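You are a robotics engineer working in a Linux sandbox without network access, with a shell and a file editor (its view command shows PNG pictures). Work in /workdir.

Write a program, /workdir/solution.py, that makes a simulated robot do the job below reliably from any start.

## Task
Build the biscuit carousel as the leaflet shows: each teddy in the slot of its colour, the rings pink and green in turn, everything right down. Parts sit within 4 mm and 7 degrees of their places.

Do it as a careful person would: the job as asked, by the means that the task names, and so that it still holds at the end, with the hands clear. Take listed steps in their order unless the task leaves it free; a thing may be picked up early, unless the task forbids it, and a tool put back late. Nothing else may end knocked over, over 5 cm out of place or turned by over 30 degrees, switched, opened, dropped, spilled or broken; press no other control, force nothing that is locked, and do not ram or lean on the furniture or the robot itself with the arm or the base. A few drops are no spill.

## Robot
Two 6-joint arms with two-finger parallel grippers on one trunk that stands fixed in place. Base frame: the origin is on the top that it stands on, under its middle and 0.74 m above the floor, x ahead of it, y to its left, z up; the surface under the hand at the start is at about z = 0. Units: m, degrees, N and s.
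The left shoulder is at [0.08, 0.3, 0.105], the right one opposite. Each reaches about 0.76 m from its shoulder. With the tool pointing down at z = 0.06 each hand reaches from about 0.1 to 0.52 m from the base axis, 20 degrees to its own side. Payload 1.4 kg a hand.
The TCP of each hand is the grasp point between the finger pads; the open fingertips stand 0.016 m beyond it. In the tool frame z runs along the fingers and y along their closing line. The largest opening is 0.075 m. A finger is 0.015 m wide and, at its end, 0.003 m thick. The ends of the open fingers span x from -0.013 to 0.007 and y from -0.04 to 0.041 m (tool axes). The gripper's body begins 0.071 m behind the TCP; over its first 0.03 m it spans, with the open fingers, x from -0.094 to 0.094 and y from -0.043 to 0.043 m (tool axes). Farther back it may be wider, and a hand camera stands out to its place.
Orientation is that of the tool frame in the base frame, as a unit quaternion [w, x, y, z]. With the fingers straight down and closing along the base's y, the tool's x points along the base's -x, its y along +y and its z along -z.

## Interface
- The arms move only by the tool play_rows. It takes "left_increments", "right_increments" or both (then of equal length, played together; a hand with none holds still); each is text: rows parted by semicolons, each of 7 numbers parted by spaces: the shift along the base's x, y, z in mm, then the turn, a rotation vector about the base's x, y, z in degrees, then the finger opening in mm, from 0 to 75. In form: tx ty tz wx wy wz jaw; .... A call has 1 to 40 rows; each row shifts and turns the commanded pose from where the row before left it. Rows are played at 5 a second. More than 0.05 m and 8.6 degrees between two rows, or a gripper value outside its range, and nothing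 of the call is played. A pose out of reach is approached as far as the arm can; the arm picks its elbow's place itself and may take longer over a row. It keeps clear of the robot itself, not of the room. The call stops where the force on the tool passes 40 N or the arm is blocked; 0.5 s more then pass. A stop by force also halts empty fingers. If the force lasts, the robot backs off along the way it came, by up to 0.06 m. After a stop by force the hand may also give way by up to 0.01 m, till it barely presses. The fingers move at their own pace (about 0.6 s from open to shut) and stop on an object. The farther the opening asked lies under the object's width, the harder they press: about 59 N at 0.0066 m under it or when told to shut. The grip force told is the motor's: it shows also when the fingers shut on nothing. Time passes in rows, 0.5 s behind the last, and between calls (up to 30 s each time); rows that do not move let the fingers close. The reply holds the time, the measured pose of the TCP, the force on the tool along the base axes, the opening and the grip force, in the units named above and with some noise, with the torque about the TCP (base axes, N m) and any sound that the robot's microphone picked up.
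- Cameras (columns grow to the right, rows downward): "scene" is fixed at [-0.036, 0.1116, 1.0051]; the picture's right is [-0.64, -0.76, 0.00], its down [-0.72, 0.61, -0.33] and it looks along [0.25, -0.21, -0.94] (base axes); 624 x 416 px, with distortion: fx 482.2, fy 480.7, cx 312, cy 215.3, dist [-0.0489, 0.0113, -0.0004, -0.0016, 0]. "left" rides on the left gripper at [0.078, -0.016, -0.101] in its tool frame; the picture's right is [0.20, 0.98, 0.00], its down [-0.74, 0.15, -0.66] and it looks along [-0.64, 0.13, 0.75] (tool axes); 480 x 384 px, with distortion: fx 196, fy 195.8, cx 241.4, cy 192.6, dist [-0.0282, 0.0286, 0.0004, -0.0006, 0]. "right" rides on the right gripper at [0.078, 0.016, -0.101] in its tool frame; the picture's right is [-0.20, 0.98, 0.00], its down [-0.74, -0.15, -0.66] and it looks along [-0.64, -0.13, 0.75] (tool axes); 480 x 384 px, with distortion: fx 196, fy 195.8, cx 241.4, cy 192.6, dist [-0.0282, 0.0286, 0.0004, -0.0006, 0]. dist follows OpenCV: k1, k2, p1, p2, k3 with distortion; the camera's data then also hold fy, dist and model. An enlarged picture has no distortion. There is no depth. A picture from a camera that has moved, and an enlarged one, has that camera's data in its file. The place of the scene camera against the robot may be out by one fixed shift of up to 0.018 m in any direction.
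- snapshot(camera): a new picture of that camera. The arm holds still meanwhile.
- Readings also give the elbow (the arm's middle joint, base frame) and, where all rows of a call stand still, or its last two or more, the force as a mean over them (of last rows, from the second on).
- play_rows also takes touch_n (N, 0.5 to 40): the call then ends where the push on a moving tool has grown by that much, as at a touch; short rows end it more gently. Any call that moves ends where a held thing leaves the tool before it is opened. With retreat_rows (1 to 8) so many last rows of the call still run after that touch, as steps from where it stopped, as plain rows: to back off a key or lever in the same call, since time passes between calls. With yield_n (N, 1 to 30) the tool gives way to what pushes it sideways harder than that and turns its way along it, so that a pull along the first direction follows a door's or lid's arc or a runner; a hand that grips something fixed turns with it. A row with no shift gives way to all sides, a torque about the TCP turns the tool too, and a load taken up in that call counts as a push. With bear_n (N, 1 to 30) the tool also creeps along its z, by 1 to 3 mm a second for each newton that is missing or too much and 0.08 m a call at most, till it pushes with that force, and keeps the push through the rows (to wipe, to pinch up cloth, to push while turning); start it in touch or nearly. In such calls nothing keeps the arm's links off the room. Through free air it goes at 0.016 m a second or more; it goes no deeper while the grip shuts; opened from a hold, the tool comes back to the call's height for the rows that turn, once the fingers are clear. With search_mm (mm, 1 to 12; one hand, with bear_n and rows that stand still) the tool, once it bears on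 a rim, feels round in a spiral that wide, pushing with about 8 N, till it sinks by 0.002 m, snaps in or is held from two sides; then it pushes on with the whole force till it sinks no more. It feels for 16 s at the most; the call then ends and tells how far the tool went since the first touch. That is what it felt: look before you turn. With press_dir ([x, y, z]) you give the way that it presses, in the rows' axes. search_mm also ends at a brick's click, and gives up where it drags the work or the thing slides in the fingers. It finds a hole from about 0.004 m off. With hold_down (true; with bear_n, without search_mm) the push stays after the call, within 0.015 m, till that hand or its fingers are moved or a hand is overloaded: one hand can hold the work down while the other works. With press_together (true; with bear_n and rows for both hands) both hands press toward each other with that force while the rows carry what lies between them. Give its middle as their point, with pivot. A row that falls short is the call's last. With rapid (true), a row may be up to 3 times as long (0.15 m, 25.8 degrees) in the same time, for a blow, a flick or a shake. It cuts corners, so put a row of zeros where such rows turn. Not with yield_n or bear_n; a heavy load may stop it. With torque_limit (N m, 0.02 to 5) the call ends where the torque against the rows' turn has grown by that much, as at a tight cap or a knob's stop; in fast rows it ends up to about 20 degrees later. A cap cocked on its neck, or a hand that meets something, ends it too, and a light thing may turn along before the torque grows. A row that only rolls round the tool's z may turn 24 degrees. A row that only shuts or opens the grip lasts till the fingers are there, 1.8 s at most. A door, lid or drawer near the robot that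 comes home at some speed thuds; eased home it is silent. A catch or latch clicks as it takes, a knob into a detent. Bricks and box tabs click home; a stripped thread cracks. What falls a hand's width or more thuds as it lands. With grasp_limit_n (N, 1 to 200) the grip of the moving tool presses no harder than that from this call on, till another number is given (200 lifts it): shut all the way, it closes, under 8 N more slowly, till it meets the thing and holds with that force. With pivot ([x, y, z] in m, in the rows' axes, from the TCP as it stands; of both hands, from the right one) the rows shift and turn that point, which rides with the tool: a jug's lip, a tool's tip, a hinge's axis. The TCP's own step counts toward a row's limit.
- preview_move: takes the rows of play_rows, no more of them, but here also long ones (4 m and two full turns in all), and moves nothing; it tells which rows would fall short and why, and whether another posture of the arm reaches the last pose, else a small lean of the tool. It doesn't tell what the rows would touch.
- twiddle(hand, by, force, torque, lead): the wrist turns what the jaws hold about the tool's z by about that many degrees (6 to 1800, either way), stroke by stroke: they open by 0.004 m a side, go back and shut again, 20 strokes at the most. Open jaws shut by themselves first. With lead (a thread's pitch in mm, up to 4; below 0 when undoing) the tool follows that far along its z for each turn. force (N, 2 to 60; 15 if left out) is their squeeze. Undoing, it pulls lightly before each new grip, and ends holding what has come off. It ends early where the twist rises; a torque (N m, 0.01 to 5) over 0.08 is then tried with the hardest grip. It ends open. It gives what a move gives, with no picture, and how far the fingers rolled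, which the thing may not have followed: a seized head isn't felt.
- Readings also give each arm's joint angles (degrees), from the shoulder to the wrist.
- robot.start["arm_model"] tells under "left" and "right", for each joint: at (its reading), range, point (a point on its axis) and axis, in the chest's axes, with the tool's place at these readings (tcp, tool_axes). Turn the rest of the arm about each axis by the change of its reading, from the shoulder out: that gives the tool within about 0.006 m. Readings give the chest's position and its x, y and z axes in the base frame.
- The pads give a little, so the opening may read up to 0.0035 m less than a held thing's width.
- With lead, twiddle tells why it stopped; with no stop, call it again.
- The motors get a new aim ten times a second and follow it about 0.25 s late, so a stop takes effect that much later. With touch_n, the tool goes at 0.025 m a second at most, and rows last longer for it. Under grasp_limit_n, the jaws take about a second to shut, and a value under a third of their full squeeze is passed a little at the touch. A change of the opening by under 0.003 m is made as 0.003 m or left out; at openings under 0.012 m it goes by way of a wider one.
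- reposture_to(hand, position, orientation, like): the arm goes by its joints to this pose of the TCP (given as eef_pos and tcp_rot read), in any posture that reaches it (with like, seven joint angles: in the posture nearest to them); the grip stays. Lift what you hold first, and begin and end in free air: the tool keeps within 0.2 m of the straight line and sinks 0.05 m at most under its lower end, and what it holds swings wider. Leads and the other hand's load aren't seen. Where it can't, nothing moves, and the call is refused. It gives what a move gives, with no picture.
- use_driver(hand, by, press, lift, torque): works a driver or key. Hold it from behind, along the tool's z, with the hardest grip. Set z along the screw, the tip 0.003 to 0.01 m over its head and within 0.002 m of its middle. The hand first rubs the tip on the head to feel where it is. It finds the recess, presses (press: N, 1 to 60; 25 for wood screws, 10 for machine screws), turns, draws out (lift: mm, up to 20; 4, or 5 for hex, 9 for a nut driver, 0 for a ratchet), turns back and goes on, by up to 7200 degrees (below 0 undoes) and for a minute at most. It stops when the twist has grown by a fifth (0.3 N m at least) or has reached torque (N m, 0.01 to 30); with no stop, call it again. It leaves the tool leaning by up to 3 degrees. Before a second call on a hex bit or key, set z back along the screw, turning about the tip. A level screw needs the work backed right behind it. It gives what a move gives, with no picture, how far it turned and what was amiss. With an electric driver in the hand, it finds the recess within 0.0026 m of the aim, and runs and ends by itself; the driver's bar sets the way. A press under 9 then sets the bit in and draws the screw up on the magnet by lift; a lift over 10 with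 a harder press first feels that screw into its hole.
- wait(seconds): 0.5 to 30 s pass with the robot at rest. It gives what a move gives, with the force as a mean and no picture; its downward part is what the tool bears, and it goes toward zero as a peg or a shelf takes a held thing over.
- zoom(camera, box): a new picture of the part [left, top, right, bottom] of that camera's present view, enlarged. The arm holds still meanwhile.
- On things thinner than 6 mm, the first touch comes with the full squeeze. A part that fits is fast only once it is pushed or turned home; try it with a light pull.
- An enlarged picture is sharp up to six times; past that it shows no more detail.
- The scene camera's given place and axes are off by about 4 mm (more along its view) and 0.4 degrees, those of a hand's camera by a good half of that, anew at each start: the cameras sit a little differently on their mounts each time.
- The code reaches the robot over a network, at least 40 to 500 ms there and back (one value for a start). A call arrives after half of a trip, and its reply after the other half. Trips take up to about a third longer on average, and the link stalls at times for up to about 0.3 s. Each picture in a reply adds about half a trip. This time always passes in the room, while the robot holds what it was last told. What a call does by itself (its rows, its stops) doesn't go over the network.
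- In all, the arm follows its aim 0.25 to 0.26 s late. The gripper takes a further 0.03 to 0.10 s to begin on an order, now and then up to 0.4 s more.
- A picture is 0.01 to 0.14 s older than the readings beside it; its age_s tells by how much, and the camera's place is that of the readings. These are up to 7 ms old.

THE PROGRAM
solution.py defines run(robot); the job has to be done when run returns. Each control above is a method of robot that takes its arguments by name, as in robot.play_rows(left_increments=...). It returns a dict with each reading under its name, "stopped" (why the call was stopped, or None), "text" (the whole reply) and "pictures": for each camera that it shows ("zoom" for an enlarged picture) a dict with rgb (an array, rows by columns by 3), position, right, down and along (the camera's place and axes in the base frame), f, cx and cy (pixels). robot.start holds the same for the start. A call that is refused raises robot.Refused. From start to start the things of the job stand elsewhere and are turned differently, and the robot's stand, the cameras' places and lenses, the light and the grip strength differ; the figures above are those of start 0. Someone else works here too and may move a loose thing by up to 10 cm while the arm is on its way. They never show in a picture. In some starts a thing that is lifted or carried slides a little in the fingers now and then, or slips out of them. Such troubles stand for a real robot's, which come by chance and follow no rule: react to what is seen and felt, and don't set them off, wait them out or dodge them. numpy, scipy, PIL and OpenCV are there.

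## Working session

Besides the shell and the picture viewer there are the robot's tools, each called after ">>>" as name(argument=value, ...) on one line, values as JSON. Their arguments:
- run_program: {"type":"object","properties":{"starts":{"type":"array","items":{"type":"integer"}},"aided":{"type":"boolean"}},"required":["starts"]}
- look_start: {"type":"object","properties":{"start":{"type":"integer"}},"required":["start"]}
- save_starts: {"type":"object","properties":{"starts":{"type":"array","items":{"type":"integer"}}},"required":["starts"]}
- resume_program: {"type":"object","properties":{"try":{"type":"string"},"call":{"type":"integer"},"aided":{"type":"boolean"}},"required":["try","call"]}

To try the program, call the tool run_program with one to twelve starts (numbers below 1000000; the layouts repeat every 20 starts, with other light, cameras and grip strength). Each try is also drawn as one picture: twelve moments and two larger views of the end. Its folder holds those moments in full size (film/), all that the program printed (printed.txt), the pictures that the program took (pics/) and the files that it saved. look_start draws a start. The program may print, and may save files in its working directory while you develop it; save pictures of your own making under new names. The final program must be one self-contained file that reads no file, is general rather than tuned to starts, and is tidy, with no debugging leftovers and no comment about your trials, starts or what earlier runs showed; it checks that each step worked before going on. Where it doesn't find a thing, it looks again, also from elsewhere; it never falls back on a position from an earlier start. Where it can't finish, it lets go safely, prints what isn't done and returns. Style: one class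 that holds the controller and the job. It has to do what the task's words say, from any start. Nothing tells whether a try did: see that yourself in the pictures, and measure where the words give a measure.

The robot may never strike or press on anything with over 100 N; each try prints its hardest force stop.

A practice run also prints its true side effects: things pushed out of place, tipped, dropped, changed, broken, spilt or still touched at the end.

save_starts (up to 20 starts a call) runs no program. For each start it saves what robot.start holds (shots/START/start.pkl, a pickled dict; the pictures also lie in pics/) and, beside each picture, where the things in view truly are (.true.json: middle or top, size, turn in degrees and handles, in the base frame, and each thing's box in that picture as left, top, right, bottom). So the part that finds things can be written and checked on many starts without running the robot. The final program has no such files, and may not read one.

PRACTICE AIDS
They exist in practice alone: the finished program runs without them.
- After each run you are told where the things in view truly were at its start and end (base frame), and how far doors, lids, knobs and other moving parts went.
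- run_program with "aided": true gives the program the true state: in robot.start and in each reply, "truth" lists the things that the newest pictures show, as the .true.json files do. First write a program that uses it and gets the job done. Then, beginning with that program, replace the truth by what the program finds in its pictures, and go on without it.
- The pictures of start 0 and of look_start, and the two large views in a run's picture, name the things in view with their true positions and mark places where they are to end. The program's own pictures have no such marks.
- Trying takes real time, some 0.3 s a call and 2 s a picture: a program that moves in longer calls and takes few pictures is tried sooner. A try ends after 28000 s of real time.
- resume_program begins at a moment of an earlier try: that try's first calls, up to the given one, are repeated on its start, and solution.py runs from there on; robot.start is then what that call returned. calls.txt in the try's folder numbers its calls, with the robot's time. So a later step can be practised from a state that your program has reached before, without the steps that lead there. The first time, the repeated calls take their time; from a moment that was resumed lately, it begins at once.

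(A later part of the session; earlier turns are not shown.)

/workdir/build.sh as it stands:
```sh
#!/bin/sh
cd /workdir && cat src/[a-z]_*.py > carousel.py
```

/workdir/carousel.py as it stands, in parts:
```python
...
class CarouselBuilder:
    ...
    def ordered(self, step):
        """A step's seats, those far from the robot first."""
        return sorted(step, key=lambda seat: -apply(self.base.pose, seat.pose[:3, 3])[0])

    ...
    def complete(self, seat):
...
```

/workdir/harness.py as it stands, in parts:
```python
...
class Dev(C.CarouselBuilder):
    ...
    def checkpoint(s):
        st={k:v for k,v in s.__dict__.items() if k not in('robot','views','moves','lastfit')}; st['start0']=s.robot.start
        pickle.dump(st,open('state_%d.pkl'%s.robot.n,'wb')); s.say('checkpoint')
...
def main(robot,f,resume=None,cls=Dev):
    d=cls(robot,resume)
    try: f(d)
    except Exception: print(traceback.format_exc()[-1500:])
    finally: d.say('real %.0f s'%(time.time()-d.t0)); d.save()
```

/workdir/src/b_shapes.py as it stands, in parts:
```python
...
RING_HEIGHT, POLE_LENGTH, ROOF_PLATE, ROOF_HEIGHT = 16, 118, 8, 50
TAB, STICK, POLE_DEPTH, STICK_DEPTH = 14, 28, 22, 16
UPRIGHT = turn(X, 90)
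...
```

```bash
cd /workdir && sed -n 1,330p src/e_job.py
```

```text
# ---------------------------------------------------------------- the job

TALLEST = 135
RACK_TOP = 24
APPROACH, HOVER, MARGIN, SPARE = 45, 12, 14, 13
GRIP_FORCE = 15
TILTS = (0, 12, 24, 35, 45, 58)


class Trouble(Exception):
    """A step did not work."""


@dataclass(eq=False)
class Seat:
    kind: str
    colour: str
    pose: np.ndarray  # in the frame of the carousel's base
    depth: float  # that the part goes down after it has met its slot, hole or dowel
    on: object = None  # the seat of the part that it is sighted by, if that is not the base
    part: Thing = None

    def __str__(self):
        return f'{self.colour} {self.kind}'


def leaflet_steps():
    """The seats of each step, in the leaflet's order."""
    heights = DECK + RING_HEIGHT * np.arange(6)
    corners = [turn(Z, 45 + 90 * k) @ shift(HOLE_RADIUS) for k in range(4)]
    roof = Seat('roof', 'pink', shift(z=heights[5]), DOWEL_TOP - heights[5])
    on_roof = heights[5] + ROOF_PLATE
    return [
        *([Seat('ring', ('pink', 'green')[k % 2], shift(z=z), DOWEL_TOP - z)] for k, z in enumerate(heights[:5])),
        [Seat('teddy', colour, turn(Z, 90 * k) @ shift(SLOT_RADIUS, 0, DECK - TAB) @ turn(Z, 90), TAB)
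         for k, colour in enumerate(SLOT_COLOURS)],
        [Seat('pole', 'red', corner @ shift(z=DECK - POLE_DEPTH), POLE_DEPTH) for corner in corners],
        [roof],
        [Seat('meringue', 'pale', corner @ shift(z=on_roof), DECK - POLE_DEPTH + POLE_LENGTH - on_roof, roof)
         for corner in corners],
        [Seat('heart', 'pink', shift(z=heights[5] + ROOF_HEIGHT - STICK_DEPTH) @ turn(Z, 90), STICK_DEPTH, roof)],
    ]


@dataclass
class Plan:
    cost: float
    arm: Arm
    part: Thing
    seat: Seat
    width: float  # between the fingers
    grasp: np.ndarray  # the tool in the part's frame
    delivery: np.ndarray  # the tool in the base's frame, with the part in its seat
    short: float  # height above the seat at which the part is let go


class CarouselBuilder:
    def __init__(self, robot):
        self.robot = robot
        self.arms = [Arm(name, robot.start) for name in ('left', 'right')]
        self.steps = leaflet_steps()
        self.seats = [seat for step in self.steps for seat in step]
        self.base = None
        self.loose = []
        self.racks = []
        self.lost = []
        self.surveyed = False
        self.random = np.random.default_rng(0)

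    # ------------------------------------------------------------ the room

    def other(self, arm):
        return self.arms[arm is self.arms[0]]

    def things(self):
        placed = [seat.part for seat in self.seats if seat.part]
        return [*([self.base] if self.base else []), *placed, *self.loose, *self.racks]

    def robot_bodies(self):
        return [body for arm in self.arms for body in arm.bodies(arm.tool, arm.width)]

    def obstacles(self, arm, without=None, others=None, floor=0):
        """Everything that an arm must keep clear of; the leaflet stands behind the work."""
        behind = max([400] + [thing.foot[0] + (120 if thing is self.base else 38)
                              for thing in [*self.racks, self.base] if thing])
        other = self.other(arm)
        return Obstacles([
            *(thing for thing in self.things() if thing is not without and thing is not arm.load),
            *(other.bodies(other.tool, other.width) if others is None else others),
            fixture(shift(), slab(2000, 2000, -200, floor if self.surveyed else TALLEST)),
            fixture(shift(behind) @ turn(Y, 12) @ shift(200), slab(200, 2000, -100, 1000)),
            fixture(shift(), drum(45, 0, 1000)),
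            *(fixture(pose(each.foot), drum(55, 0, 145)) for each in self.arms)])

    # ------------------------------------------------------------ moving

    def play(self, arm, path, opening=None, **options):
        """Plays a row for each set of joint readings, leading every joint by its dead band."""
        arm.opening = arm.opening if opening is None else opening
        lead, last, rows = arm.solve(arm.command) - arm.joints, arm.joints, []
        for joints in path:
            moving = abs(joints - last) > np.radians(0.04)
            way = np.sign(joints - last)
            lead = np.where(moving, way * np.clip(way * lead, DEAD_BAND, 2 * DEAD_BAND), lead)
            last = np.where(moving, joints, last)
            command = arm.tool_at(last + lead)
            step = np.r_[command[:3, 3] - arm.command[:3, 3], np.degrees(to_twist(command @ inverse(arm.command))[3:])]
            cuts = int(max(length(step[:3]) / 48, length(step[3:]) / 8.3)) + 1
            rows += [' '.join(f'{value:.3f}' for value in (*step / cuts, arm.opening))] * cuts
            arm.command = command
        for first in range(0, len(rows), 40):
            reply = self.robot.play_rows(**{arm.name + '_increments': ';'.join(rows[first:first + 40])}, **options)
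            for each in self.arms:
                each.update(reply)
            if reply['stopped']:
                arm.command = arm.reading
                raise Trouble(f'the {arm.name} arm stopped: {reply["stopped"]}')

    def glide(self, arm, goal, speed=8, **options):
        """Moves the tool along a straight line, by about `speed` millimetres a row."""
        start = arm.tool
        step = to_twist(inverse(start) @ goal)
        count = int(max(length(step[:3]), length(step[3:]) * 200) / speed) + 2
        path = np.array([arm.joints_for(start @ from_twist(step * share)) for share in eased(count)])
        swing = path[:, 0] - arm.joints[0] - arm.slack
        path[:, 0] += np.where(abs(swing) > np.radians(0.04), np.sign(swing) * BACKLASH, -arm.slack)
        self.play(arm, path, **options)

    def route(self, arm, goal):
        """Joint readings at the corners of a clear way to a tool pose, or None."""
        obstacles = self.obstacles(arm, floor=15)
        load = apply(arm.load_pose, arm.load.shape.surface(8)) if arm.load else None

        def room(joints):
            return arm.clearance(arm.true_tool(joints), arm.opening, obstacles, load)

        def is_clear(a, b):
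            """Near the two ends, a leg may be as tight as they are."""
            count = int(rows_between(arm, nodes[a], nodes[b]) * 2.5) + 1
            first, final = (min(rooms[end] - 1.5, MARGIN) for end in (a, b))
            return all(room(nodes[a] + (nodes[b] - nodes[a]) * k / count) > min(MARGIN, first + 2 * k, final + 2 * (count - k))
                       for k in self.random.permutation(np.arange(1, count)))

        def offer(stations):
            for joints in stations:
                if room_to_turn(joints) > 1 and room(joints) > min(MARGIN, min(rooms[:2]) + 5):
                    nodes.append(joints)
                    rooms.append(room(joints))

        nodes = [arm.joints, arm.joints_for(goal)]
        rooms, known = [room(joints) for joints in nodes], {}
        for tool, joints in zip((arm.tool, goal), nodes[:2]):
            inward = unit((arm.foot - tool[:3, 3]) * (1, 1, 0))
            offer(arm.joints_for(pose(back * inward + up * Z) @ tool)
                  for up, back in ((25, 0), (55, 0), (100, 0), (40, 40), (100, 50), (150, 120)))
            offer([arm.joints_for(self.tucked(arm, np.degrees(joints[0])))])
        for _ in range(4):
            tools = np.array([arm.tool_at(joints)[:3, 3] for joints in nodes])
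            costs = 40 + length(tools - tools[:, None]) + 60 * length(np.array(nodes) - np.array(nodes)[:, None])
            while way := cheapest_way(costs, [leg for leg, clear in known.items() if not clear]):
                for leg in zip(way, way[1:]):
                    if leg not in known:
                        known[leg] = known[leg[::-1]] = is_clear(*leg)
                    if not known[leg]:
                        break
                else:
                    return [nodes[k] for k in way[1:]]
            ends = np.array(nodes)[self.random.integers(len(nodes), size=(2, 30))]
            offer(ends[0] + (ends[1] - ends[0]) * self.random.random((30, 1)) + self.random.normal(0, 0.2, (30, 6)))
        return None

    def try_travel(self, arm, goal):
        """Takes the tool to a pose if there is a clear way; the other arm makes room if it has to."""
        other = self.other(arm)
        taken = arm.clearance(goal, arm.opening, Obstacles(other.bodies(other.tool, other.width))) < MARGIN
        corners = None if taken else self.route(arm, goal)
        if corners is None and not other.load and self.park(other):
            corners = self.route(arm, goal)
        if corners:
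            self.follow(arm, corners)
        return bool(corners)

    def travel(self, arm, goal):
        if not self.try_travel(arm, goal):
            raise Trouble(f'there is no clear way for the {arm.name} arm')

    def follow(self, arm, corners):
        path = []
        for start, end in zip([arm.joints, *corners], corners):
            path += [start + (end - start) * share for share in eased(int(rows_between(arm, start, end)) + 2)]
        self.play(arm, path)

    @staticmethod
    def tucked(arm, azimuth):
        return pose(arm.foot) @ turn(Z, azimuth) @ shift(210, 0, 250) @ pointing(0, 35)

    def park(self, arm):
        corners = self.route(arm, self.tucked(arm, np.sign(arm.foot[1]) * 30))
        if corners:
            self.follow(arm, corners)
        return bool(corners)

    # ------------------------------------------------------------ looking

    def look(self, arm, centre, radius):
        """An enlarged picture of a ball of space, by one hand's camera."""
        camera = arm.camera_at(arm.tool)
        corners = camera.project(centre + radius * np.r_[np.eye(3), -np.eye(3)] @ camera.pose[:3, :3].T)
        half = camera.size / 2 * np.clip((np.ptp(corners, axis=0) / camera.size).max(), 1 / 6, 0.6)
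        middle = np.clip((corners.min(0) + corners.max(0)) / 2, half, camera.size - half)
        reply = self.robot.zoom(camera=arm.name, box=[round(value) for value in (*middle - half, *middle + half)])
        picture = reply['pictures']['zoom']
        arm.read(picture_pose(picture) @ inverse(arm.mount))
        return View(picture, arm.camera_at(arm.tool).pose, self.robot_bodies())

    def viewpoints(self, arm, target, distances, elevations, rolls=(0,)):
        """Tool poses within reach from which the hand's camera has a target in front of the fingers."""
        for azimuth, distance, elevation, roll in product(range(-120, 121, 15), distances, elevations, rolls):
            sight = pointing(azimuth, 90 - elevation)
            tool = (pose(target - distance * sight[:3, 2]) @ sight @ turn(Z, roll) @ turn(Y, 12)
                    @ pose(-arm.mount[:3, 3]))
            if room_to_turn(arm.joints_for(tool)) > 3:
                yield tool

    def go_and_look(self, target, radius, arms=None):
        """Looks at a place from a clear viewpoint that is picked with some chance in it."""
        options = [(length(apply(tool, arm.mount[:3, 3]) - target) + 150 * length(arm.joints_for(tool)[4:])
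                    + 0.3 * length(arm.foot - target) + 80 * self.random.random(), arm, tool) for arm in arms or self.arms
                   for tool in self.viewpoints(arm, target, (300, 370, 450, 550), (35, 50, 65))]
        for _, arm, tool in sorted(options, key=lambda option: option[0]):
            if arm.clearance(tool, arm.opening, self.obstacles(arm, others=[])) > 25 and self.try_travel(arm, tool):
                return arm, self.look(arm, target, radius)
        raise Trouble('no viewpoint within reach')

    def find_base(self, arm, view, centre, radius):
        """The base as a sharp picture shows it to an arm that may be far off in its reckoning, or None."""
        def settle(start):
            base.pose = start
            freedom = Freedom(base, pose(base.foot + DECK * Z), spread(20, 20, 20, 5, 5, 5))
            result = fit([view], [base], [freedom], reaches=(8, 5, 3, 2, 1.2, 0.8))
            return result.share(base), view, base.pose, freedom.frame, result.information

        base = Thing('base', 'white', np.eye(4))
        for _ in range(2):
            found = [(0,)]
            for height in (0, -25, 25):
                found += map(settle, view.search(base, shift(z=height), centre, radius, 1))
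                share, *sighting = max(found, key=lambda item: item[0])
                if share > 0.65:
                    return sighting
            if share < 0.3:
                break
            centre, radius = apply(sighting[1], DECK * Z), 50
            view = self.look(arm, centre, 95)
        return None

    def calibrate(self):
        """Finds the base, and each arm's errors from how the base looks in different postures."""
        sightings = []
        for attempt in range(6):
            centre = np.array([330, (-80, -300, 140)[attempt % 3], 0])
            if self.sight_base(*self.go_and_look(centre, 260), centre, 300, sightings):
                break
        else:
            raise Trouble('the base is not to be found')
        for arm in self.arms:
            self.park(self.other(arm))
            obstacles = self.obstacles(arm)
            tools = [tool for tool in self.viewpoints(arm, self.base.foot + DECK * Z, (270, 340, 420, 500),
                                                      (30, 45, 60, 75), (-70, 0, 70))
                     if arm.clearance(tool, arm.opening, obstacles) > 35]
            postures = np.array([arm.joints_for(tool) for tool in tools])
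            novelty = -length(postures[:, 4:])
            for attempt in range(14):
                seen = [joints for each, joints, *_ in sightings if each is arm]
                if len(seen) >= 8:
                    break
                pick = np.argmax(novelty)
                novelty = np.minimum(novelty if attempt else np.inf, length(postures - postures[pick]))
                self.travel(arm, tools[pick])
                view = self.look(arm, self.base.foot + DECK * Z, 100 if len(seen) > 2 else 130)
                self.sight_base(arm, view, self.base.foot, 130, sightings)

    def sight_base(self, arm, view, centre, radius, sightings):
        """Adds a sighting of the base, and solves anew for the arms' errors and the base's place."""
        sighting = self.find_base(arm, view, centre, radius)
        if sighting is None:
            return False
        view, seen, frame, information = sighting
        doubt = np.linalg.inv(information) + np.diag(spread(0.4, 0.4, 0.4, 0.08, 0.08, 0.08) ** 2)
        sightings.append((arm, arm.joints, arm.slack, inverse(view.pose) @ seen, inverse(frame) @ seen,
                          np.linalg.cholesky(np.linalg.inv(doubt)).T))

        def residuals(values):
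            errors = dict(zip(self.arms, values[3:].reshape(2, -1) * ERROR_SPREAD))
            base, misfits = shift(*values[:2]) @ turn(Z, values[2]), [values[3:]]
            for each, joints, slack, in_camera, in_frame, weight in sightings:
                camera = each.true_tool(joints, slack, errors[each]) @ each.mount @ from_twist(errors[each][10:])
                misfits.append(weight @ to_twist(in_frame @ inverse(camera @ in_camera) @ base @ inverse(in_frame)))
            return np.concatenate(misfits)

        guess = np.r_[seen[:2, 3], heading(seen[:3, 0]), *(each.errors / ERROR_SPREAD for each in self.arms)]
        solution = least_squares(residuals, guess, method='lm', max_nfev=150)
        for each, errors in zip(self.arms, solution.x[3:].reshape(2, -1)):
            each.errors = errors * ERROR_SPREAD
        self.base = Thing('base', 'white', shift(*solution.x[:2]) @ turn(Z, solution.x[2]))
        return True

    # ------------------------------------------------------------ finding the parts

    @staticmethod
    def rack_under(thing):
        """The piece of rack that a part stands in, if it does."""
        halves = {'teddy': (39, 35), 'pole': (24, 35), 'heart': (24, 35)}.get(thing.kind)
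        return [fixture(shift(*thing.foot[:2]), slab(*halves, 0, RACK_TOP))] if halves else []

    def settle_part(self, thing, views, others):
        """Fits a part that rests about where it is thought to be, and tells how like it the pictures are."""
        kind = KINDS[thing.kind]
        thing.pose = shift(z=kind.rest_height - thing.foot[2]) @ thing.pose
        freedom = Freedom(thing, pose(thing.foot), spread(10, 10, 3, kind.lean, kind.lean, 10 if kind.symmetry else 0.01))
        result = fit(views, [thing], [freedom], others + self.rack_under(thing))
        if thing.kind == 'ring' and angle(thing.pose[:3, 2], Z) < 7:
            thing.pose = pose(thing.foot)
            result = fit(views, [thing], [Freedom(thing, thing.pose, spread(5, 5, 3, 0.3, 0.3, 0.01))], others, (2, 1))
        return (result.share(thing) + views[-1].contrasts(thing, np.zeros((1, 3)), others)[0]) / 2

    def candidates(self, view, kind, colour, centre, radius, count, known):
        """Parts of one sort that a picture may show around a centre."""
        rest = shift(z=KINDS[kind].rest_height)
```

```bash
cd /workdir && sed -n 330,620p src/e_job.py
```

```text
        rest = shift(z=KINDS[kind].rest_height)
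        probe = Thing(kind, colour, rest)
        return [Thing(kind, colour, start) for start in view.search(probe, rest, centre, radius, count, known)]

    def missing(self):
        """How many parts of each sort are still needed and not known, the large ones first."""
        needed = Counter((seat.kind, seat.colour) for seat in self.seats if not seat.part)
        needed -= Counter((part.kind, part.colour) for part in self.loose)
        return sorted(needed.items(), key=lambda item: list(KINDS).index(item[0][0]))

    def take_stock(self, view, centre, radius):
        """Adds the missing parts that a picture shows."""
        for (kind, colour), count in self.missing():
            known = [thing for thing in self.things() if thing.kind != 'fixture']
            found = [(self.settle_part(thing, [view], known), thing)
                     for thing in self.candidates(view, kind, colour, centre, radius, 4 * count + 3, known)]
            for likeness, thing in sorted(found, key=lambda item: -item[0]):
                if count and likeness > KINDS[kind].likeness and Obstacles(known).distances(thing.centre[None])[0] > 18:
                    known.append(thing)
                    self.loose.append(thing)
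                    self.racks += self.rack_under(thing)
                    count -= 1

    def survey(self):
        """Looks over the table, from new viewpoints each time round, until all parts are known."""
        tiles = [np.array([x, self.base.foot[1] + y, 0]) for x, y in (
            (400, 240), (330, -240), (240, 260), (150, 90), (330, 450), (170, -130), (330, -450), (130, 400))]
        tiles, self.lost = [*self.lost * 2, *tiles * 3], []
        for centre in tiles:
            if not self.missing():
                break
            try:
                _, view = self.go_and_look(centre + 30 * Z, 170)
            except Trouble:
                continue
            self.take_stock(view, centre, 200)
        self.surveyed = True

    def locate(self, part, views):
        """Fits a loose part anew to close pictures."""
        others = [thing for thing in self.things() if thing is not part and thing.kind != 'fixture']
        tries = [Thing(part.kind, part.colour, part.pose),
                 *self.candidates(views[-1], part.kind, part.colour, part.foot, 24, 4, [])]
        likeness, best = max(((self.settle_part(thing, views, others), thing) for thing in tries), key=lambda item: item[0])
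        if likeness < KINDS[part.kind].likeness - 0.05 or length(best.foot - part.foot) > 30:
            self.loose.remove(part)
            self.lost.append(part.foot * (1, 1, 0))
            raise Trouble(f'the {part} is not where it was')
        part.pose = best.pose

    # ------------------------------------------------------------ planning

    def awkwardness(self, arm, tool, opening, rise, obstacles):
        """How tight a tool pose and the way straight up from it are for the arm; infinite if they can't be had."""
        tools = [shift(z=height) @ tool for height in np.linspace(0, rise, int(rise / 25) + 2)]
        joints = arm.joints_for(tool)
        turning = min(room_to_turn(joints), room_to_turn(arm.joints_for(tools[-1])))
        if turning < 4 or apply(tool, arm.mount[:3, 3])[2] < 32 or apply(tool, gripper_points(opening))[:, 2].min() < 1.5:
            return np.inf
        room = min(arm.clearance(each, opening, obstacles) for each in tools)
        strain = abs(joints[4:]) @ (1, 0.6) + (length(tool[:3, 3] - arm.foot) / 420) ** 3
        tightness = 30 / (np.clip(room, 1.5, 25) + 1) + 8 * max(1.5 - room, 0)
        return tightness + 30 / (turning + 2) + strain if room > -3 else np.inf

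    @staticmethod
    def grasps(kind):
        """Tool poses in a part's frame, grouped by those that hold it alike."""
        groups = defaultdict(list)
        for grip, tilt in product(kind.grips, TILTS):
            tips = 7 * np.cos(np.radians(tilt)) + 6 * np.sin(np.radians(tilt))
            for bearing in grip.bearings:
                grasp = shift(z=max(grip.height, grip.floor + tips + 2.5)) @ pointing(bearing, tilt) @ inverse(PAD)
                groups[grip, tilt, bearing % (kind.period or 1)].append(grasp)
        return groups.items()

    def plans(self, seat):
        """Each arm's easiest way to bring a fitting part to a seat, the better one first."""
        parts = [part for part in self.loose if (part.kind, part.colour) == (seat.kind, seat.colour)]
        best = []
        for arm in self.arms:
            around, plans = {part: self.obstacles(arm, part, [], -100) for part in [None, *parts]}, []
            for (grip, tilt, _), grasps in self.grasps(KINDS[seat.kind]):
                deliveries = [(self.awkwardness(arm, self.base.pose @ shift(z=short) @ seat.pose @ grasp, grip.width + SPARE,
                                                seat.depth + HOVER - short, around[None]) + short / 2, grasp, short)
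                              for grasp in grasps for short in ((0, 8, 16) if seat.depth > 50 else (0,))]
                placing, delivery, short = min(deliveries, key=lambda item: item[0])
                if placing < np.inf:
                    placing += grip.penalty + abs(tilt - 20) / 30
                    plans += [Plan(self.awkwardness(arm, part.on_top @ grasp, grip.width + SPARE, APPROACH, around[part])
                                   + placing, arm, part, seat, grip.width, grasp, seat.pose @ delivery, short)
                              for part, grasp in product(parts, grasps)]
            best += sorted(plans, key=lambda plan: plan.cost)[:1]
        return sorted((plan for plan in best if plan.cost < np.inf), key=lambda plan: plan.cost)

    def anchor(self, seat):
        """What a seat is sighted by, and that thing's place on the base."""
        return (seat.on.part, seat.on.pose) if seat.on else (self.base, np.eye(4))

    def watching_posts(self, plan):
        """The poses from which the free hand best sees the part go in, across the carrying hand's own sight."""
        arm, watcher = plan.arm, self.other(plan.arm)
        seated = self.base.pose @ plan.delivery
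        hovering = shift(z=plan.seat.depth + HOVER) @ seated
        held, anchor = Thing(plan.part.kind, plan.part.colour, hovering @ inverse(plan.grasp)), self.anchor(plan.seat)[0]
        bodies = arm.bodies(hovering, plan.width)
        obstacles = self.obstacles(watcher, others=bodies + arm.bodies(seated, plan.width)
                                   + arm.bodies(shift(z=APPROACH) @ plan.part.pose @ plan.grasp, plan.width))
        target = (held.centre + anchor.centre) / 2
        posts = [(0, None)] * 3
        for k, tool in enumerate([watcher.tool, *self.viewpoints(watcher, target, (290, 370, 460, 560), (22, 35, 50))]):
            camera = watcher.camera_at(tool)
            sight = target - camera.pose[:3, 3]
            worth = (0.4 + abs(unit(sight) @ hovering[:3, 1])) / (900 + length(sight)) * (1 if k else 1.25)
            if worth > posts[-1][0] and watcher.clearance(tool, WIDEST, obstacles) > 30:
                scene = [held, *self.things(), *bodies, *watcher.bodies(tool, WIDEST)]
                for thing in (held, anchor):
                    worth *= len(camera.edges(thing, scene, 60)[0]) / max(len(camera.edges(thing, (), 60)[0]), 35)
                posts = sorted([*posts, (worth, tool)], key=lambda item: -item[0])[:3]
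        return [tool for _, tool in posts if tool is not None]

    def take_post(self, watcher, posts):
        for post in posts:
            if length(post[:3, 3] - watcher.tool[:3, 3]) < 10 or self.try_travel(watcher, post):
                return post
        return None

    # ------------------------------------------------------------ handling

    def set_fingers(self, arm, opening, **options):
        if opening != arm.opening:
            self.play(arm, [arm.joints], opening, **options)

    def home_in(self, arm, goal, point, tolerance, speed=8):
        """Glides to a pose, and again while a point of the tool is further beside its place than the tolerance."""
        for _ in range(4):
            self.glide(arm, goal, speed)
            miss = apply(arm.tool, point) - apply(goal, point)
            if length(miss * (1, 1, 0.5)) < tolerance:
                break

    @staticmethod
    def check_hold(plan):
        if abs(plan.arm.width - plan.width + 1) > 5:
            raise Trouble(f'the {plan.part} is not in the fingers')

    def pick(self, plan):
        arm, part, kind = plan.arm, plan.part, KINDS[plan.part.kind]
        planned, hold = part.pose, apply(plan.grasp, PAD[:3, 3])
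        self.set_fingers(arm, plan.width + SPARE)
        self.travel(arm, shift(z=APPROACH) @ planned @ plan.grasp)
        views = []
        for height in (APPROACH, 12, 0):
            views.append(self.look(arm, apply(part.pose, hold), min(part.shape.radius + 22, 85)))
            self.locate(part, views)
            goal = aligned(part.pose, planned, kind.period) @ plan.grasp
            if height == APPROACH:
                self.glide(arm, shift(z=12) @ goal)
            else:
                self.home_in(arm, goal, PAD[:3, 3], 1.5, speed=5)
                break
        self.set_fingers(arm, 0, grasp_limit_n=GRIP_FORCE)
        arm.load, arm.load_pose = part, inverse(arm.tool) @ part.pose
        arm.load_pose[1, 3] -= apply(arm.load_pose, hold)[1]
        self.check_hold(plan)
        self.glide(arm, shift(z=APPROACH) @ arm.tool)
        self.check_hold(plan)

    def sight(self, seat, part, arm, doubt):
        """Measures a part and what it goes on from both hands; gives the base's frame as the arm sees it."""
        anchor, place = self.anchor(seat)
        ends = np.array([part.centre + part.shape.radius * Z, part.foot, anchor.centre - 20 * Z])
        centre, radius = (ends.min(0) + ends.max(0)) / 2, max(np.ptp(ends[:, 2]) / 2 + 20, 90)
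        views = [self.look(arm, centre, radius), self.look(self.other(arm), centre, radius)]
        seen = Thing(anchor.kind, anchor.colour, anchor.pose)
        freedoms = [doubt, Freedom(seen, pose(seen.centre), spread(4, 4, 3, 1, 1, 1.5)),
                    Freedom(views[1], pose(centre), spread(3, 3, 3, 0.5, 0.5, 0.5))]
        others = [thing for thing in self.things() if thing is not anchor]
        result = fit(views, [part, seen], freedoms, others, (7, 4, 2.5, 1.2, 0.8))
        return seen.pose @ inverse(place), result.share(part), result.share(seen)

    def aim(self, plan):
        """The tool pose that puts the held part in its seat, as the cameras see both now."""
        arm, part, kind = plan.arm, plan.part, KINDS[plan.part.kind]
        doubt = Freedom(part, arm.tool @ PAD, spread(3, 1, 3, 2, 4, 2))
        frame, held, seen = self.sight(plan.seat, part, arm, doubt)
        arm.load_pose = inverse(arm.tool) @ doubt.mover.pose
        like = frame @ plan.delivery @ arm.load_pose
        return aligned(frame @ plan.seat.pose, like, kind.period) @ inverse(arm.load_pose)

    def place(self, plan):
        arm, part, seat, kind = plan.arm, plan.part, plan.seat, KINDS[plan.part.kind]
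        for attempt in range(5):
            goal = self.aim(plan)
            self.glide(arm, shift(z=seat.depth + 5) @ goal, 4)
            goal = self.aim(plan)
            self.home_in(arm, shift(z=seat.depth + 2) @ goal, arm.load_pose[:3, 3], 1, 3)
            for height in sorted({max(seat.depth - 10, plan.short - 2), plan.short - 2}, reverse=True):
                self.glide(arm, shift(z=height) @ goal, 4)
                if arm.tool[2, 3] - goal[2, 3] - height > 5:
                    self.glide(arm, shift(z=seat.depth + HOVER) @ goal)
                    break
            else:
                break
        else:
            raise Trouble(f'the {part} does not go in')
        arm.load = None
        self.loose.remove(part)
        seat.part, part.pose = part, aligned(self.base.pose @ seat.pose, part.pose, kind.period)
        self.set_fingers(arm, plan.width + SPARE)
        self.glide(arm, shift(z=seat.depth + HOVER + 15) @ goal)

    def inspect(self, seat, arm):
        """How far a placed part is from its seat, in millimetres and degrees."""
        part = seat.part
        thought = part.pose
        frame, share, _ = self.sight(seat, part, arm, Freedom(part, pose(part.centre), spread(4, 4, 5, 3, 3, 3)))
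        place = aligned(frame @ seat.pose, part.pose, KINDS[part.kind].period)
        off = length(apply(place, part.shape.centre) - part.centre), np.degrees(length(to_twist(inverse(place) @ part.pose)[3:]))
        part.pose = thought
        return off

    def ordered(self, step):
        """A step's seats, those far from the robot first."""
        return sorted(step, key=lambda seat: -apply(self.base.pose, seat.pose[:3, 3])[0])

    def fill(self, seat):
        plans = self.plans(seat)
        if not plans:
            raise Trouble(f'no arm can bring a {seat} to its seat')
        plan, posts = next(((plan, posts) for plan in plans if (posts := self.watching_posts(plan))), (plans[0], []))
        arm, watcher = plan.arm, self.other(plan.arm)
        post = self.take_post(watcher, posts)
        self.set_fingers(watcher, WIDEST)
        self.pick(plan)
        self.travel(arm, shift(z=seat.depth + HOVER) @ self.base.pose @ plan.delivery)
        self.check_hold(plan)
        self.take_post(watcher, posts if post is None else [post, *posts])
        self.place(plan)
        self.inspect(seat, arm)

    def complete(self, seat):
        for _ in range(5):
            try:
                self.survey()
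                return self.fill(seat)
            except Trouble as trouble:
                print(f'Trying again: {trouble}.')
                self.recover()
        raise Trouble(f'the {seat} could not be placed')

    def recover(self):
        for arm in self.arms:
            if arm.load:
                raise RuntimeError('load')

    def rise(self):
        for arm in self.arms:
            self.glide(arm, pose(arm.tool[:3, 3] + (-5, 0, 50)) @ pointing(0, 15), speed=15)
            self.follow(arm, [arm.joints_for(self.tucked(arm, 0))])


def eased(count):
    """Shares of a way for so many rows, slow at both ends."""
    return (1 - np.cos(np.arange(1, count + 1) * np.pi / count)) / 2


def cheapest_way(costs, blocked):
    """The nodes from node 0 to node 1 that cost least without the blocked legs; empty if there is no way."""
    for leg in blocked:
        costs[leg] = 0
    previous, way = dijkstra(costs, indices=1, return_predecessors=True)[1], [0]
    while way[-1] > 1 or len(way) == 1:
        way.append(previous[way[-1]])
    return way if way[-1] == 1 else []


def rows_between(arm, start, end):
    step = to_twist(inverse(arm.tool_at(start)) @ arm.tool_at(end))
    return max(length(step[:3]) / 25, np.degrees(max(length(step[3:]), abs(end - start).max())) / 4.5)


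def run(robot):
    CarouselBuilder(robot).build()
```

```bash
cd /workdir && cat harness.py dv.py solution.py sim.py lay.py
```

```text
"""dev harness: logs robot calls and views"""
import pickle, time, traceback, glob, numpy as np, cv2
import carousel as C, dv
from carousel import *
from dv import show
class Logged:
    def __init__(s,robot): s.r=robot; s.start=robot.start; s.Refused=robot.Refused; s.log=[]; s.t=0; s.n=0; s.truth=None; s.last={}
    def __getattr__(s,name):
        f=getattr(s.r,name)
        def g(**kw):
            r=f(**kw); s.n+=1; s.t=r.get('time_s',s.t); s.truth=r.get('truth',s.truth)
            if name!='zoom': s.last=r
            if r.get('stopped'): print('   STOPPED',r['stopped'])
            for line in r['text'].split('\n'):
                if 'sound' in line.lower() or 'heard' in line.lower(): print('   SOUND',line[:200])
            s.log.append(dict(name=name,kw=kw,r={k:v for k,v in r.items() if k not in('pictures','text')})); return r
        return g
def brief(ts): return [(t.kind,t.colour,t.pose.copy()) for t in ts if t.kind not in('fixture','gripper','limb')]
class Dev(C.CarouselBuilder):
    def __init__(s,robot,resume=None):
        if resume:
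            st=pickle.load(open(glob.glob('/workdir/runs/%s*/state_%d.pkl'%resume)[0],'rb')); start=st.pop('start0'); s.__dict__.update(st); s.robot=Logged(robot); s.robot.n=resume[1]; s.robot.start=start
            for t in s.things():
                if t.kind!='fixture': t.shape=shape_of(t.kind,t.colour)
            for a,b in zip(s.seats,[x for y in leaflet_steps() for x in y]): a.pose,a.depth=b.pose,b.depth
        else: super().__init__(Logged(robot))
        s.views=[]; s.moves=[]; s.t0=time.time(); s.tag=''
        fit0=C.fit
        def fit(views,things,freedoms,others=(),*a,**k):
            r=fit0(views,things,freedoms,others,*a,**k); s.lastfit=(views,things,others,r); return r
        C.fit=fit
    def say(s,*a): print('[%d t%.0f]'%(s.robot.n,s.robot.t),*a,flush=True)
    def checkpoint(s):
        st={k:v for k,v in s.__dict__.items() if k not in('robot','views','moves','lastfit')}; st['start0']=s.robot.start
        pickle.dump(st,open('state_%d.pkl'%s.robot.n,'wb')); s.say('checkpoint')
    def play(s,arm,path,opening=None,**kw):
        q0=arm.joints; l0=arm.solve(arm.command)-q0
        try: super().play(arm,path,opening,**kw)
        finally: s.moves.append(dict(n=s.robot.n,arm=arm.name,q0=q0,l0=l0,path=np.array(path),q=arm.joints,kw=kw))
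    def glide(s,arm,goal,speed=8,**kw):
        a=arm.tool; super().glide(arm,goal,speed,**kw)
        if arm.load and speed<8: s.say('  glide',(goal[:3,3]-a[:3,3]).round(1),'miss',(apply(arm.tool,arm.load_pose[:3,3])-apply(goal,arm.load_pose[:3,3])).round(1),'F',s.robot.last[arm.name+'_force'])
    def look(s,arm,centre,radius):
        view=super().look(arm,centre,radius)
        view.rec=dict(n=s.robot.n,arm=arm.name,tag=s.tag,pose=view.pose,f=view.focal,c=view.middle,rgb=cv2.imencode('.png',view.rgb)[1],joints=arm.joints,slack=arm.slack,centre=centre,radius=radius,
            errors=arm.errors,tools=[(a.tool,a.width) for a in s.arms],things=brief(s.things()),racks=[(r.pose,r.shape.blocks[0]) for r in s.racks],truth=s.robot.truth)
        s.views.append(view.rec); return view
    def true(s,thing):
        T=[t for t in s.robot.truth or [] if thing.kind in t['name']]
        if not T: return ''
        t=min(T,key=lambda t:length(np.array(t['centre'])*1000-thing.centre)); return 'TRUE %s yaw %s tilt %s'%(np.array(t['centre'])*1000,t['yaw'],t['tilt'])
    def locate(s,part,views):
        was=part.pose; s.best=0
        try: super().locate(part,views)
        finally:
            s.say(' locate v%d'%(len(s.views)-1),'like %.2f'%s.best,part.centre.round(1),'moved',show(inverse(was)@part.pose),s.true(part)); views[-1].rec['fitted']=(views[-1].pose,brief([part]))
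    def settle_part(s,*a):
        r=super().settle_part(*a); s.best=max(getattr(s,'best',0),r); s.likes=getattr(s,'likes',{}); a[0].like=r; return r
    def take_stock(s,view,*a):
        n=len(s.loose); super().take_stock(view,*a); s.say('stock v%d'%(len(s.views)-1),*['%s %.2f %s;'%(p,p.like,p.foot.round()) for p in s.loose[n:]]); view.rec['fitted']=(view.pose,brief(s.loose[n:]))
    def sight(s,seat,part,arm,doubt):
        was=part.pose; r=super().sight(seat,part,arm,doubt); views,things,others,res=s.lastfit
        for v in views: v.rec['fitted']=(v.pose,brief(things))
        s.say(' sight v%d'%(len(s.views)-2),'shares %.2f/%d %.2f/%d'%(r[1],res.expected[things[0]],r[2],res.expected[things[1]]),'part',show(inverse(doubt.frame)@part.pose@inverse(was)@doubt.frame),'base',show(inverse(s.base.pose)@r[0]),s.true(part)); return r
    def pick(s,p):
        s.say('PLAN',p.seat,p.arm.name,'cost %.0f tilt %.0f width %d short %d'%(p.cost,angle(p.grasp[:3,2],-Z),p.width,p.short)); s.tag=str(p.seat); super().pick(p); s.say(' held width %.1f force %s'%(p.arm.width,s.robot.last[p.arm.name+'_grasp_force']))
    def inspect(s,*a):
        r=super().inspect(*a); s.say(' INSPECT',np.round(r,1)); return r
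    def save(s): pickle.dump(dict(start=s.robot.start,log=s.robot.log,views=s.views,moves=s.moves,errors=[a.errors for a in s.arms]),open('log.pkl','wb'))
_init=C.View.__init__
def init(self,picture,*a,**k): _init(self,picture,*a,**k); self.rgb=picture['rgb']
C.View.__init__=init
def main(robot,f,resume=None,cls=Dev):
    d=cls(robot,resume)
    try: f(d)
    except Exception: print(traceback.format_exc()[-1500:])
    finally: d.say('real %.0f s'%(time.time()-d.t0)); d.save()
"""dev drawing helpers for carousel views"""
import numpy as np, cv2, pickle
import carousel as C
from mont import montage
np.set_printoptions(precision=2,suppress=True,linewidth=170)
def picpose(p):
    R=np.c_[p['right'],p['down'],p['along']]; u,_,v=np.linalg.svd(R); return C.pose(np.array(p['position'])*1000,u@v)
def overlay(view,things,others=(),up=1,crop=None,gamma=0.7,match=True):
    im=(255*(np.clip(view.colours,0,255)/255.)**gamma).astype(np.uint8)
    im=cv2.resize(im,None,fx=up,fy=up,interpolation=cv2.INTER_CUBIC)
    for t in things:
        P,n,pa=view.edges(t,[*things,*others,*view.robot])
        if not len(P): continue
        uv=view.project(C.apply(t.pose,P)); sc=view.scale(t.centre); off,found=view.match(uv,n,pa,max(2,0.8*sc)); noise=np.hypot(0.4,0.2*sc)
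        for u,o,f in zip(uv,off,found):
            col=(0,255,255) if (f and abs(o)<2.5*noise) or not match else (255,0,0)
            q=(u+0.5)*up-0.5; cv2.circle(im,(int(q[0]*16),int(q[1]*16)),14,col,-1,cv2.LINE_AA,4)
    if crop is not None:
        c=((view.project(crop[0])+0.5)*up).astype(int); r=crop[1]
        im=cv2.copyMakeBorder(im,r,r,r,r,cv2.BORDER_CONSTANT); c=np.clip(c,0,view.size*up).astype(int); im=im[c[1]:c[1]+2*r,c[0]:c[0]+2*r]
    return im
def show(T): v=C.to_twist(T); return np.r_[v[:3],np.degrees(v[3:])].round(1)
def load(run):
    import glob
    return pickle.load(open(glob.glob(f'/workdir/runs/{run}*/log.pkl')[0],'rb'))
def mkview(L,k,robot=True):
    v=L['views'][k]; rgb=cv2.imdecode(v['rgb'],1)
    view=C.View(dict(rgb=rgb,f=v['f'],cx=v['c'][0],cy=v['c'][1]),v['pose']); view.rgb=rgb
    if robot:
        for name,(tool,w) in zip(('left','right'),v['tools']): view.robot+=C.Arm(name,L['start']).bodies(tool,w)
    return view
def raw(L,ks,cols=4,scale=1,name='m'):
    ks=[k for k in ks if k<len(L['views'])]
    montage([cv2.imdecode(L['views'][k]['rgb'],1) for k in ks],cols,name,['%d n%d %s %s'%(k,L['views'][k]['n'],L['views'][k]['arm'][0],L['views'][k]['tag']) for k in ks],scale)
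def fitted(run,ks,cols=3,up=1,name='m',dots=True):
    L=load(run) if isinstance(run,str) else run; ims=[]; ks=[k for k in ks if k<len(L['views'])]
    for k in ks:
        r=L['views'][k]; v=mkview(L,k); P,T=r.get('fitted',(v.pose,[])); v.pose=P; T=[C.Thing(*t) for t in T]
        others=[o for o in (C.Thing(*t) for t in r['things']) if not any(o.kind==t.kind and C.length(o.centre-t.centre)<15 for t in T)]
        ims.append(overlay(v,T if dots else [],others,up=up)[::-1,::-1])
    montage(ims,cols,name,['%d n%d %s'%(k,L['views'][k]['n'],L['views'][k]['arm'][0]) for k in ks])
import sys; sys.path.insert(0,'/workdir')
from harness import *
def go(d):
    for step in d.steps[:7]:
        for seat in d.ordered(step):
            if not seat.part: d.complete(seat); d.checkpoint()
def run(robot): main(robot,go,('012',74))
"""kinematic dry run of planning and routes, no vision"""
import sys,pickle,time,traceback
from dv import *
from carousel import *
import lay
class Dry(CarouselBuilder):
    rows=0
    def play(s,arm,path,opening=None,**kw):
        arm.opening=arm.opening if opening is None else opening
        arm.width=arm.opening or s.w; s.rows+=len(path)+3
        for q in path: assert room_to_turn(q)>-1,('limit',np.degrees(q))
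        arm.read(arm.tool_at(path[-1]))
    def look(s,*a): s.rows+=3
    def locate(s,part,views): pass
    def sight(s,seat,part,arm,doubt): s.rows+=6; return s.base.pose,1,1
    def pick(s,p): s.p=p; s.w=p.width; super().pick(p)
    def take_post(s,w,p): s.post=super().take_post(w,p); return s.post
    def park(s,arm): s.parks+=1; return super().park(arm)
def make(n,cls=Dry):
    start=pickle.load(open(f'shots/{n}/start.pkl','rb')); d=cls(type('R',(),dict(start=start))); t=lay.truth(n); rng=np.random.default_rng(n)
    c,yaw,_=t['carousel base'][0]; d.base=Thing('base','white',shift(*c[:2])@turn(Z,yaw+90)); P=[]
    srt=lambda k:sorted(t[k],key=lambda a:a[0][1])
    for (c,yaw,_),col in zip(srt('carousel teddy'),rng.permutation(SLOT_COLOURS)): P.append(Thing('teddy',str(col),shift(*c[:2],10)@turn(Z,yaw)))
    for c,yaw,_ in srt('striped sugar pole'): P.append(Thing('pole','red',shift(*c[:2],8)))
    c=srt('striped sugar pole')[0][0]; P.append(Thing('heart','pink',shift(c[0],c[1]-52,10)@turn(Z,90)))
    c,yaw,_=srt('meringue')[-1]; F=shift(*c[:2],4)@turn(Z,yaw+90)
    P+=[Thing('meringue','pale',F@shift(y=-50*k)) for k in range(4)]+[Thing('roof','pink',F@shift(125,-75))]
    R=[c for c,_,_ in t['ring biscuit']]
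    while len(R)<5:
        c=np.array([rng.uniform(130,300),d.base.foot[1]+rng.uniform(150,400),8])
        if min(length(c-r) for r in R)>70 and length(c[:2]-(60,300))>130: R.append(c)
    for c,col in zip(R,rng.permutation(['pink']*3+['green']*2)): P.append(Thing('ring',str(col),shift(*c[:2],c[2]-8)))
    d.loose=P; d.racks=[r for p in P for r in d.rack_under(p)]; d.parks=0; d.rise(); d.surveyed=True
    return d
def azt(T): z=T[:3,2]; return '%d/%d'%(heading(-T[:3,0]+z*(1,1,0)),angle(z,-Z))
if __name__=='__main__':
  for n in eval(sys.argv[1]):
    d=make(n); out=[]; t0=time.time()
    for step in d.steps:
        for seat in d.ordered(step):
            try:
                d.fill(seat); p=d.p; out.append('%s%s:%.0f(%d%s)%s'%(seat.kind[0],p.arm.name[0].upper(),p.cost,angle(p.grasp[:3,2],-Z),'+%d'%p.short if p.short else '','!' if d.post is None else ''))
            except (Trouble,AssertionError) as e:
                out.append('[%s %s]'%(seat,e))
                for a in d.arms: a.load=None; a.read(a.tool_at(a.joints_for(d.tucked(a,0))))
                if not seat.part:
                    part=[p for p in d.loose if (p.kind,p.colour)==(seat.kind,seat.colour)][0]; d.loose.remove(part); seat.part=part; part.pose=d.base.pose@seat.pose
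    print(n,*out,'| sim %.0fs cpu %.0fs parks %d'%(d.rows/5,time.time()-t0,d.parks),flush=True)
import json,glob,numpy as np
def truth(s):
    T={}
    for f in glob.glob(f'/workdir/shots/{s}/pics/*.true.json'):
        for t in json.load(open(f))['things']: T[t['name'],tuple(np.round(t['centre'],2))]=t
    out={}
    for (n,_),t in T.items(): out.setdefault(n,[]).append((np.array(t['centre'])*1000,t['yaw'],t['tilt']))
    return out
if __name__=='__main__':
    for s in range(20):
        t=truth(s); print(s,*['%s:%s'%(n.split()[-1][:4],' '.join('%d,%d'%tuple(c[:2])+('/%d/t%d'%(c[2],ti) if 'ring' in n else '') for c,y,ti in sorted(v,key=lambda a:a[0][1]))) for n,v in sorted(t.items())])
```

```bash
cd /workdir && ls runs runs/014_start4 && grep -n "" runs/014_start4/calls.txt | sed -n '1,3p;300,310p' | cut -c1-200; tail -60 runs/014_start4/printed.txt | cut -c1-220
```

```text
runs:
002_start1
003_start0
004_start0
005_start5
006_start12
006_start4
007_start4
008_start4
009_start4
010_start4
011_start4
012_start4
013_start4
014_start4

runs/014_start4:
calls.txt
film
film.png
log.pkl
pics
printed.txt
solution.py
state_106.pkl
state_132.pkl
state_155.pkl
state_178.pkl
state_220.pkl
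state_259.pkl
state_282.pkl
state_306.pkl
1:1 1.6 s play_rows
2:2 4.5 s play_rows
3:3 6.3 s play_rows
300:300 618.4 s play_rows
301:301 620.2 s play_rows
302:302 621.6 s play_rows
303:303 622.8 s play_rows
304:304 625.0 s play_rows
305:305 625.3 s zoom
306:306 625.7 s zoom
307:307 629.7 s play_rows
308:308 636.6 s play_rows
309:309 636.9 s zoom
310:310 639.3 s play_rows
[323 t660]   glide [ 0.9 -0.2 -2.7] miss [-0.3  0.1 -1.3] F [1.1, -0.6, 1.0]
[324 t662]   glide [ -0.2  -0.7 -10.7] miss [ 0.4  0.9 -3.7] F [0.9, -1.5, 0.7]
[325 t664]   glide [ -1.   -1.1 -10.3] miss [ 0.4  0.6 10. ] F [2.4, -1.4, 4.0]
[328 t666]  sight v84 shares 0.62/257 0.82/61 part [ 0.1 -0.3 -0.7 -0.1 -0.1  0.2] base [-1.2  0.7 -1.5  0.3  0.4 -0.2] TRUE [405. -94.  92.] yaw -139.0 tilt 1
[329 t668]   glide [ 1.7 -2.1 -7. ] miss [ 2.9 -1.4  1.3] F [-3.4, 3.8, -1.9]
[331 t668]  sight v86 shares 0.62/247 0.84/70 part [ 0.1  0.5  0.4  0.3 -0.1  0.2] base [-0.4 -0.7 -2.4 -0.1 -0.  -0.2] TRUE [409. -96.  86.] yaw -139.0 tilt 1
[332 t670]   glide [-2.7 -0.1 -4.2] miss [1.2 1.  0.9] F [2.3, -2.3, 2.1]
[333 t672]   glide [-1.4 -1.2 -0.9] miss [ 0.2  1.2 -1.8] F [2.5, -1.3, 0.8]
[334 t673]   glide [-0.5 -1.2  1.8] miss [ 0.1  1.4 -2.3] F [-2.6, 3.3, -2.3]
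[335 t674]   glide [-0.1 -1.   2.2] miss [-0.5  0.   1.3] F [-1.7, 2.5, -1.2]
[336 t676]   glide [  0.5  -0.  -13.3] miss [ 0.2  0.6 -0.4] F [2.1, -2.3, 0.9]
[337 t678]   glide [ -0.   -0.2 -13.6] miss [-0.1 -0.1 10.8] F [1.8, -2.3, 5.4]
[340 t680]  sight v88 shares 0.63/260 0.84/63 part [ 0.3  0.2 -0.4 -0.1  0.1  0.2] base [-1.2 -0.3 -2.2  0.1  0.3 -0.1] TRUE [406. -94.  92.] yaw -139.0 tilt 1
[341 t682]   glide [ 1.  -1.7 -7.1] miss [-1.3  1.2 -1.2] F [-0.5, 0.4, 1.2]
[343 t682]  sight v90 shares 0.62/237 0.89/79 part [ 0.3  0.2 -0.5 -0.1 -0.1  0.2] base [-1.9 -0.  -1.9  0.1  0.6 -0.2] TRUE [405. -94.  84.] yaw -139.0 tilt 1
[344 t684]   glide [ 0.9 -1.4 -2. ] miss [ 0.8  0.4 -0.5] F [-1.8, 1.5, -0.9]
[345 t686]   glide [ -0.7  -0.6 -11.5] miss [ 0.8  0.6 -0.3] F [3.1, -3.2, 0.8]
[346 t688]   glide [ -1.1  -0.4 -13.7] miss [ 1.3  0.1 11.4] F [2.5, -1.3, 3.0]
[349 t689]  sight v92 shares 0.64/261 0.83/63 part [ 0.2 -0.  -1.2 -0.2 -0.   0.1] base [-2.4  0.5 -0.8  0.2  0.6 -0.2] TRUE [403. -94.  93.] yaw -139.0 tilt 1
[350 t692]   glide [ 3.2 -1.1 -8. ] miss [-1.4  0.2 -1.1] F [0.5, -0.4, 1.9]
[352 t692]  sight v94 shares 0.64/240 0.87/75 part [ 0.1  0.7 -0.   0.2 -0.   0.1] base [-1.8  0.1 -2.  -0.   0.3 -0.2] TRUE [405. -95.  85.] yaw -139.0 tilt 1
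[353 t694]   glide [ 0.8 -0.7 -2.6] miss [ 0.5  0.8 -2.1] F [1.8, -2.3, 0.1]
[354 t696]   glide [-0.6 -0.4  2.1] miss [ 0.5  0.6 -0.5] F [2.5, -0.9, -0.6]
[355 t697]   glide [ -0.5  -0.5 -11.5] miss [0.4 0.9 0.7] F [1.5, -0.6, 0.1]
[356 t699]   glide [ -0.2  -0.8 -14.7] miss [ 0.3 -0.1 10.6] F [1.1, -0.2, 6.1]
[359 t701]  sight v96 shares 0.63/243 0.88/75 part [ 0.3  0.3 -0.4  0.2 -0.1  0.2] base [-2.2  0.3 -1.8 -0.1  0.2 -0.3] TRUE [402. -94.  88.] yaw -139.0 tilt 2
[360 t703]   glide [ 2.3 -1.6 -3.2] miss [-0.6  1.3 -1.5] F [-0.6, 0.3, 0.7]
[362 t703]  sight v98 shares 0.65/238 0.88/83 part [ 0.1  0.4  0.  -0.1  0.1  0.2] base [-1.7  0.5 -2.   0.2  0.4 -0.1] TRUE [405. -94.  84.] yaw -139.0 tilt 1
[363 t705]   glide [ 0.7 -1.3 -1.9] miss [ 0.8  0.5 -0.4] F [-0.9, -1.0, 1.2]
[364 t707]   glide [ -0.7  -0.4 -11.6] miss [-0.  -0.3 -2.6] F [1.3, -2.1, 0.8]
[365 t709]   glide [  0.1   0.5 -11.4] miss [ 0.2 -0.7 10.7] F [0.3, -1.1, 3.3]
Trying again: the red pole does not go in.
Traceback (most recent call last):
  File "/workdir/carousel.py", line 1310, in complete
    return self.fill(seat)
           ~~~~~~~~~^^^^^^
  File "/workdir/carousel.py", line 1303, in fill
    self.place(plan)
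    ~~~~~~~~~~^^^^^^
  File "/workdir/carousel.py", line 1270, in place
    raise Trouble(f'the {part} does not go in')
carousel.Trouble: the red pole does not go in

During handling of the above exception, another exception occurred:

Traceback (most recent call last):
  File "/workdir/harness.py", line 75, in main
    try: f(d)
         ~^^^
  File "solution.py", line 6, in go
    if not seat.part: d.complete(seat); d.checkpoint()
                      ~~~~~~~~~~^^^^^^
  File "/workdir/carousel.py", line 1313, in complete
    self.recover()
    ~~~~~~~~~~~~^^
  File "/workdir/carousel.py", line 1319, in recover
    raise RuntimeError('load')
RuntimeError: load

[366 t710] real 691 s
```

View /workdir/start0/pics/000_scene.png

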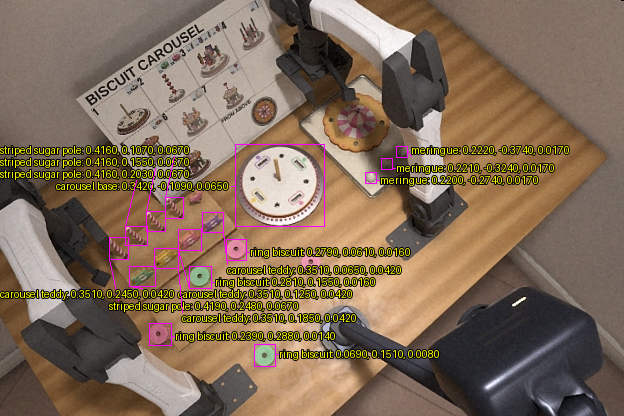

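```bash
cd /workdir && sed -i 's/TAB, STICK, POLE_DEPTH, STICK_DEPTH = 14, 28, 22, 16/TAB, STICK, POLE_DEPTH, STICK_DEPTH = 14, 28, 14, 16/' src/b_shapes.py && ./build.sh && cat > solution.py <<'EOF'
import sys; sys.path.insert(0,'/workdir')
from harness import *
def go(d):
    for step in d.steps:
        for seat in d.ordered(step):
            if not seat.part: d.complete(seat); d.checkpoint()
def run(robot): main(robot,go,('014',306))
EOF
```

```text
(no output)
```

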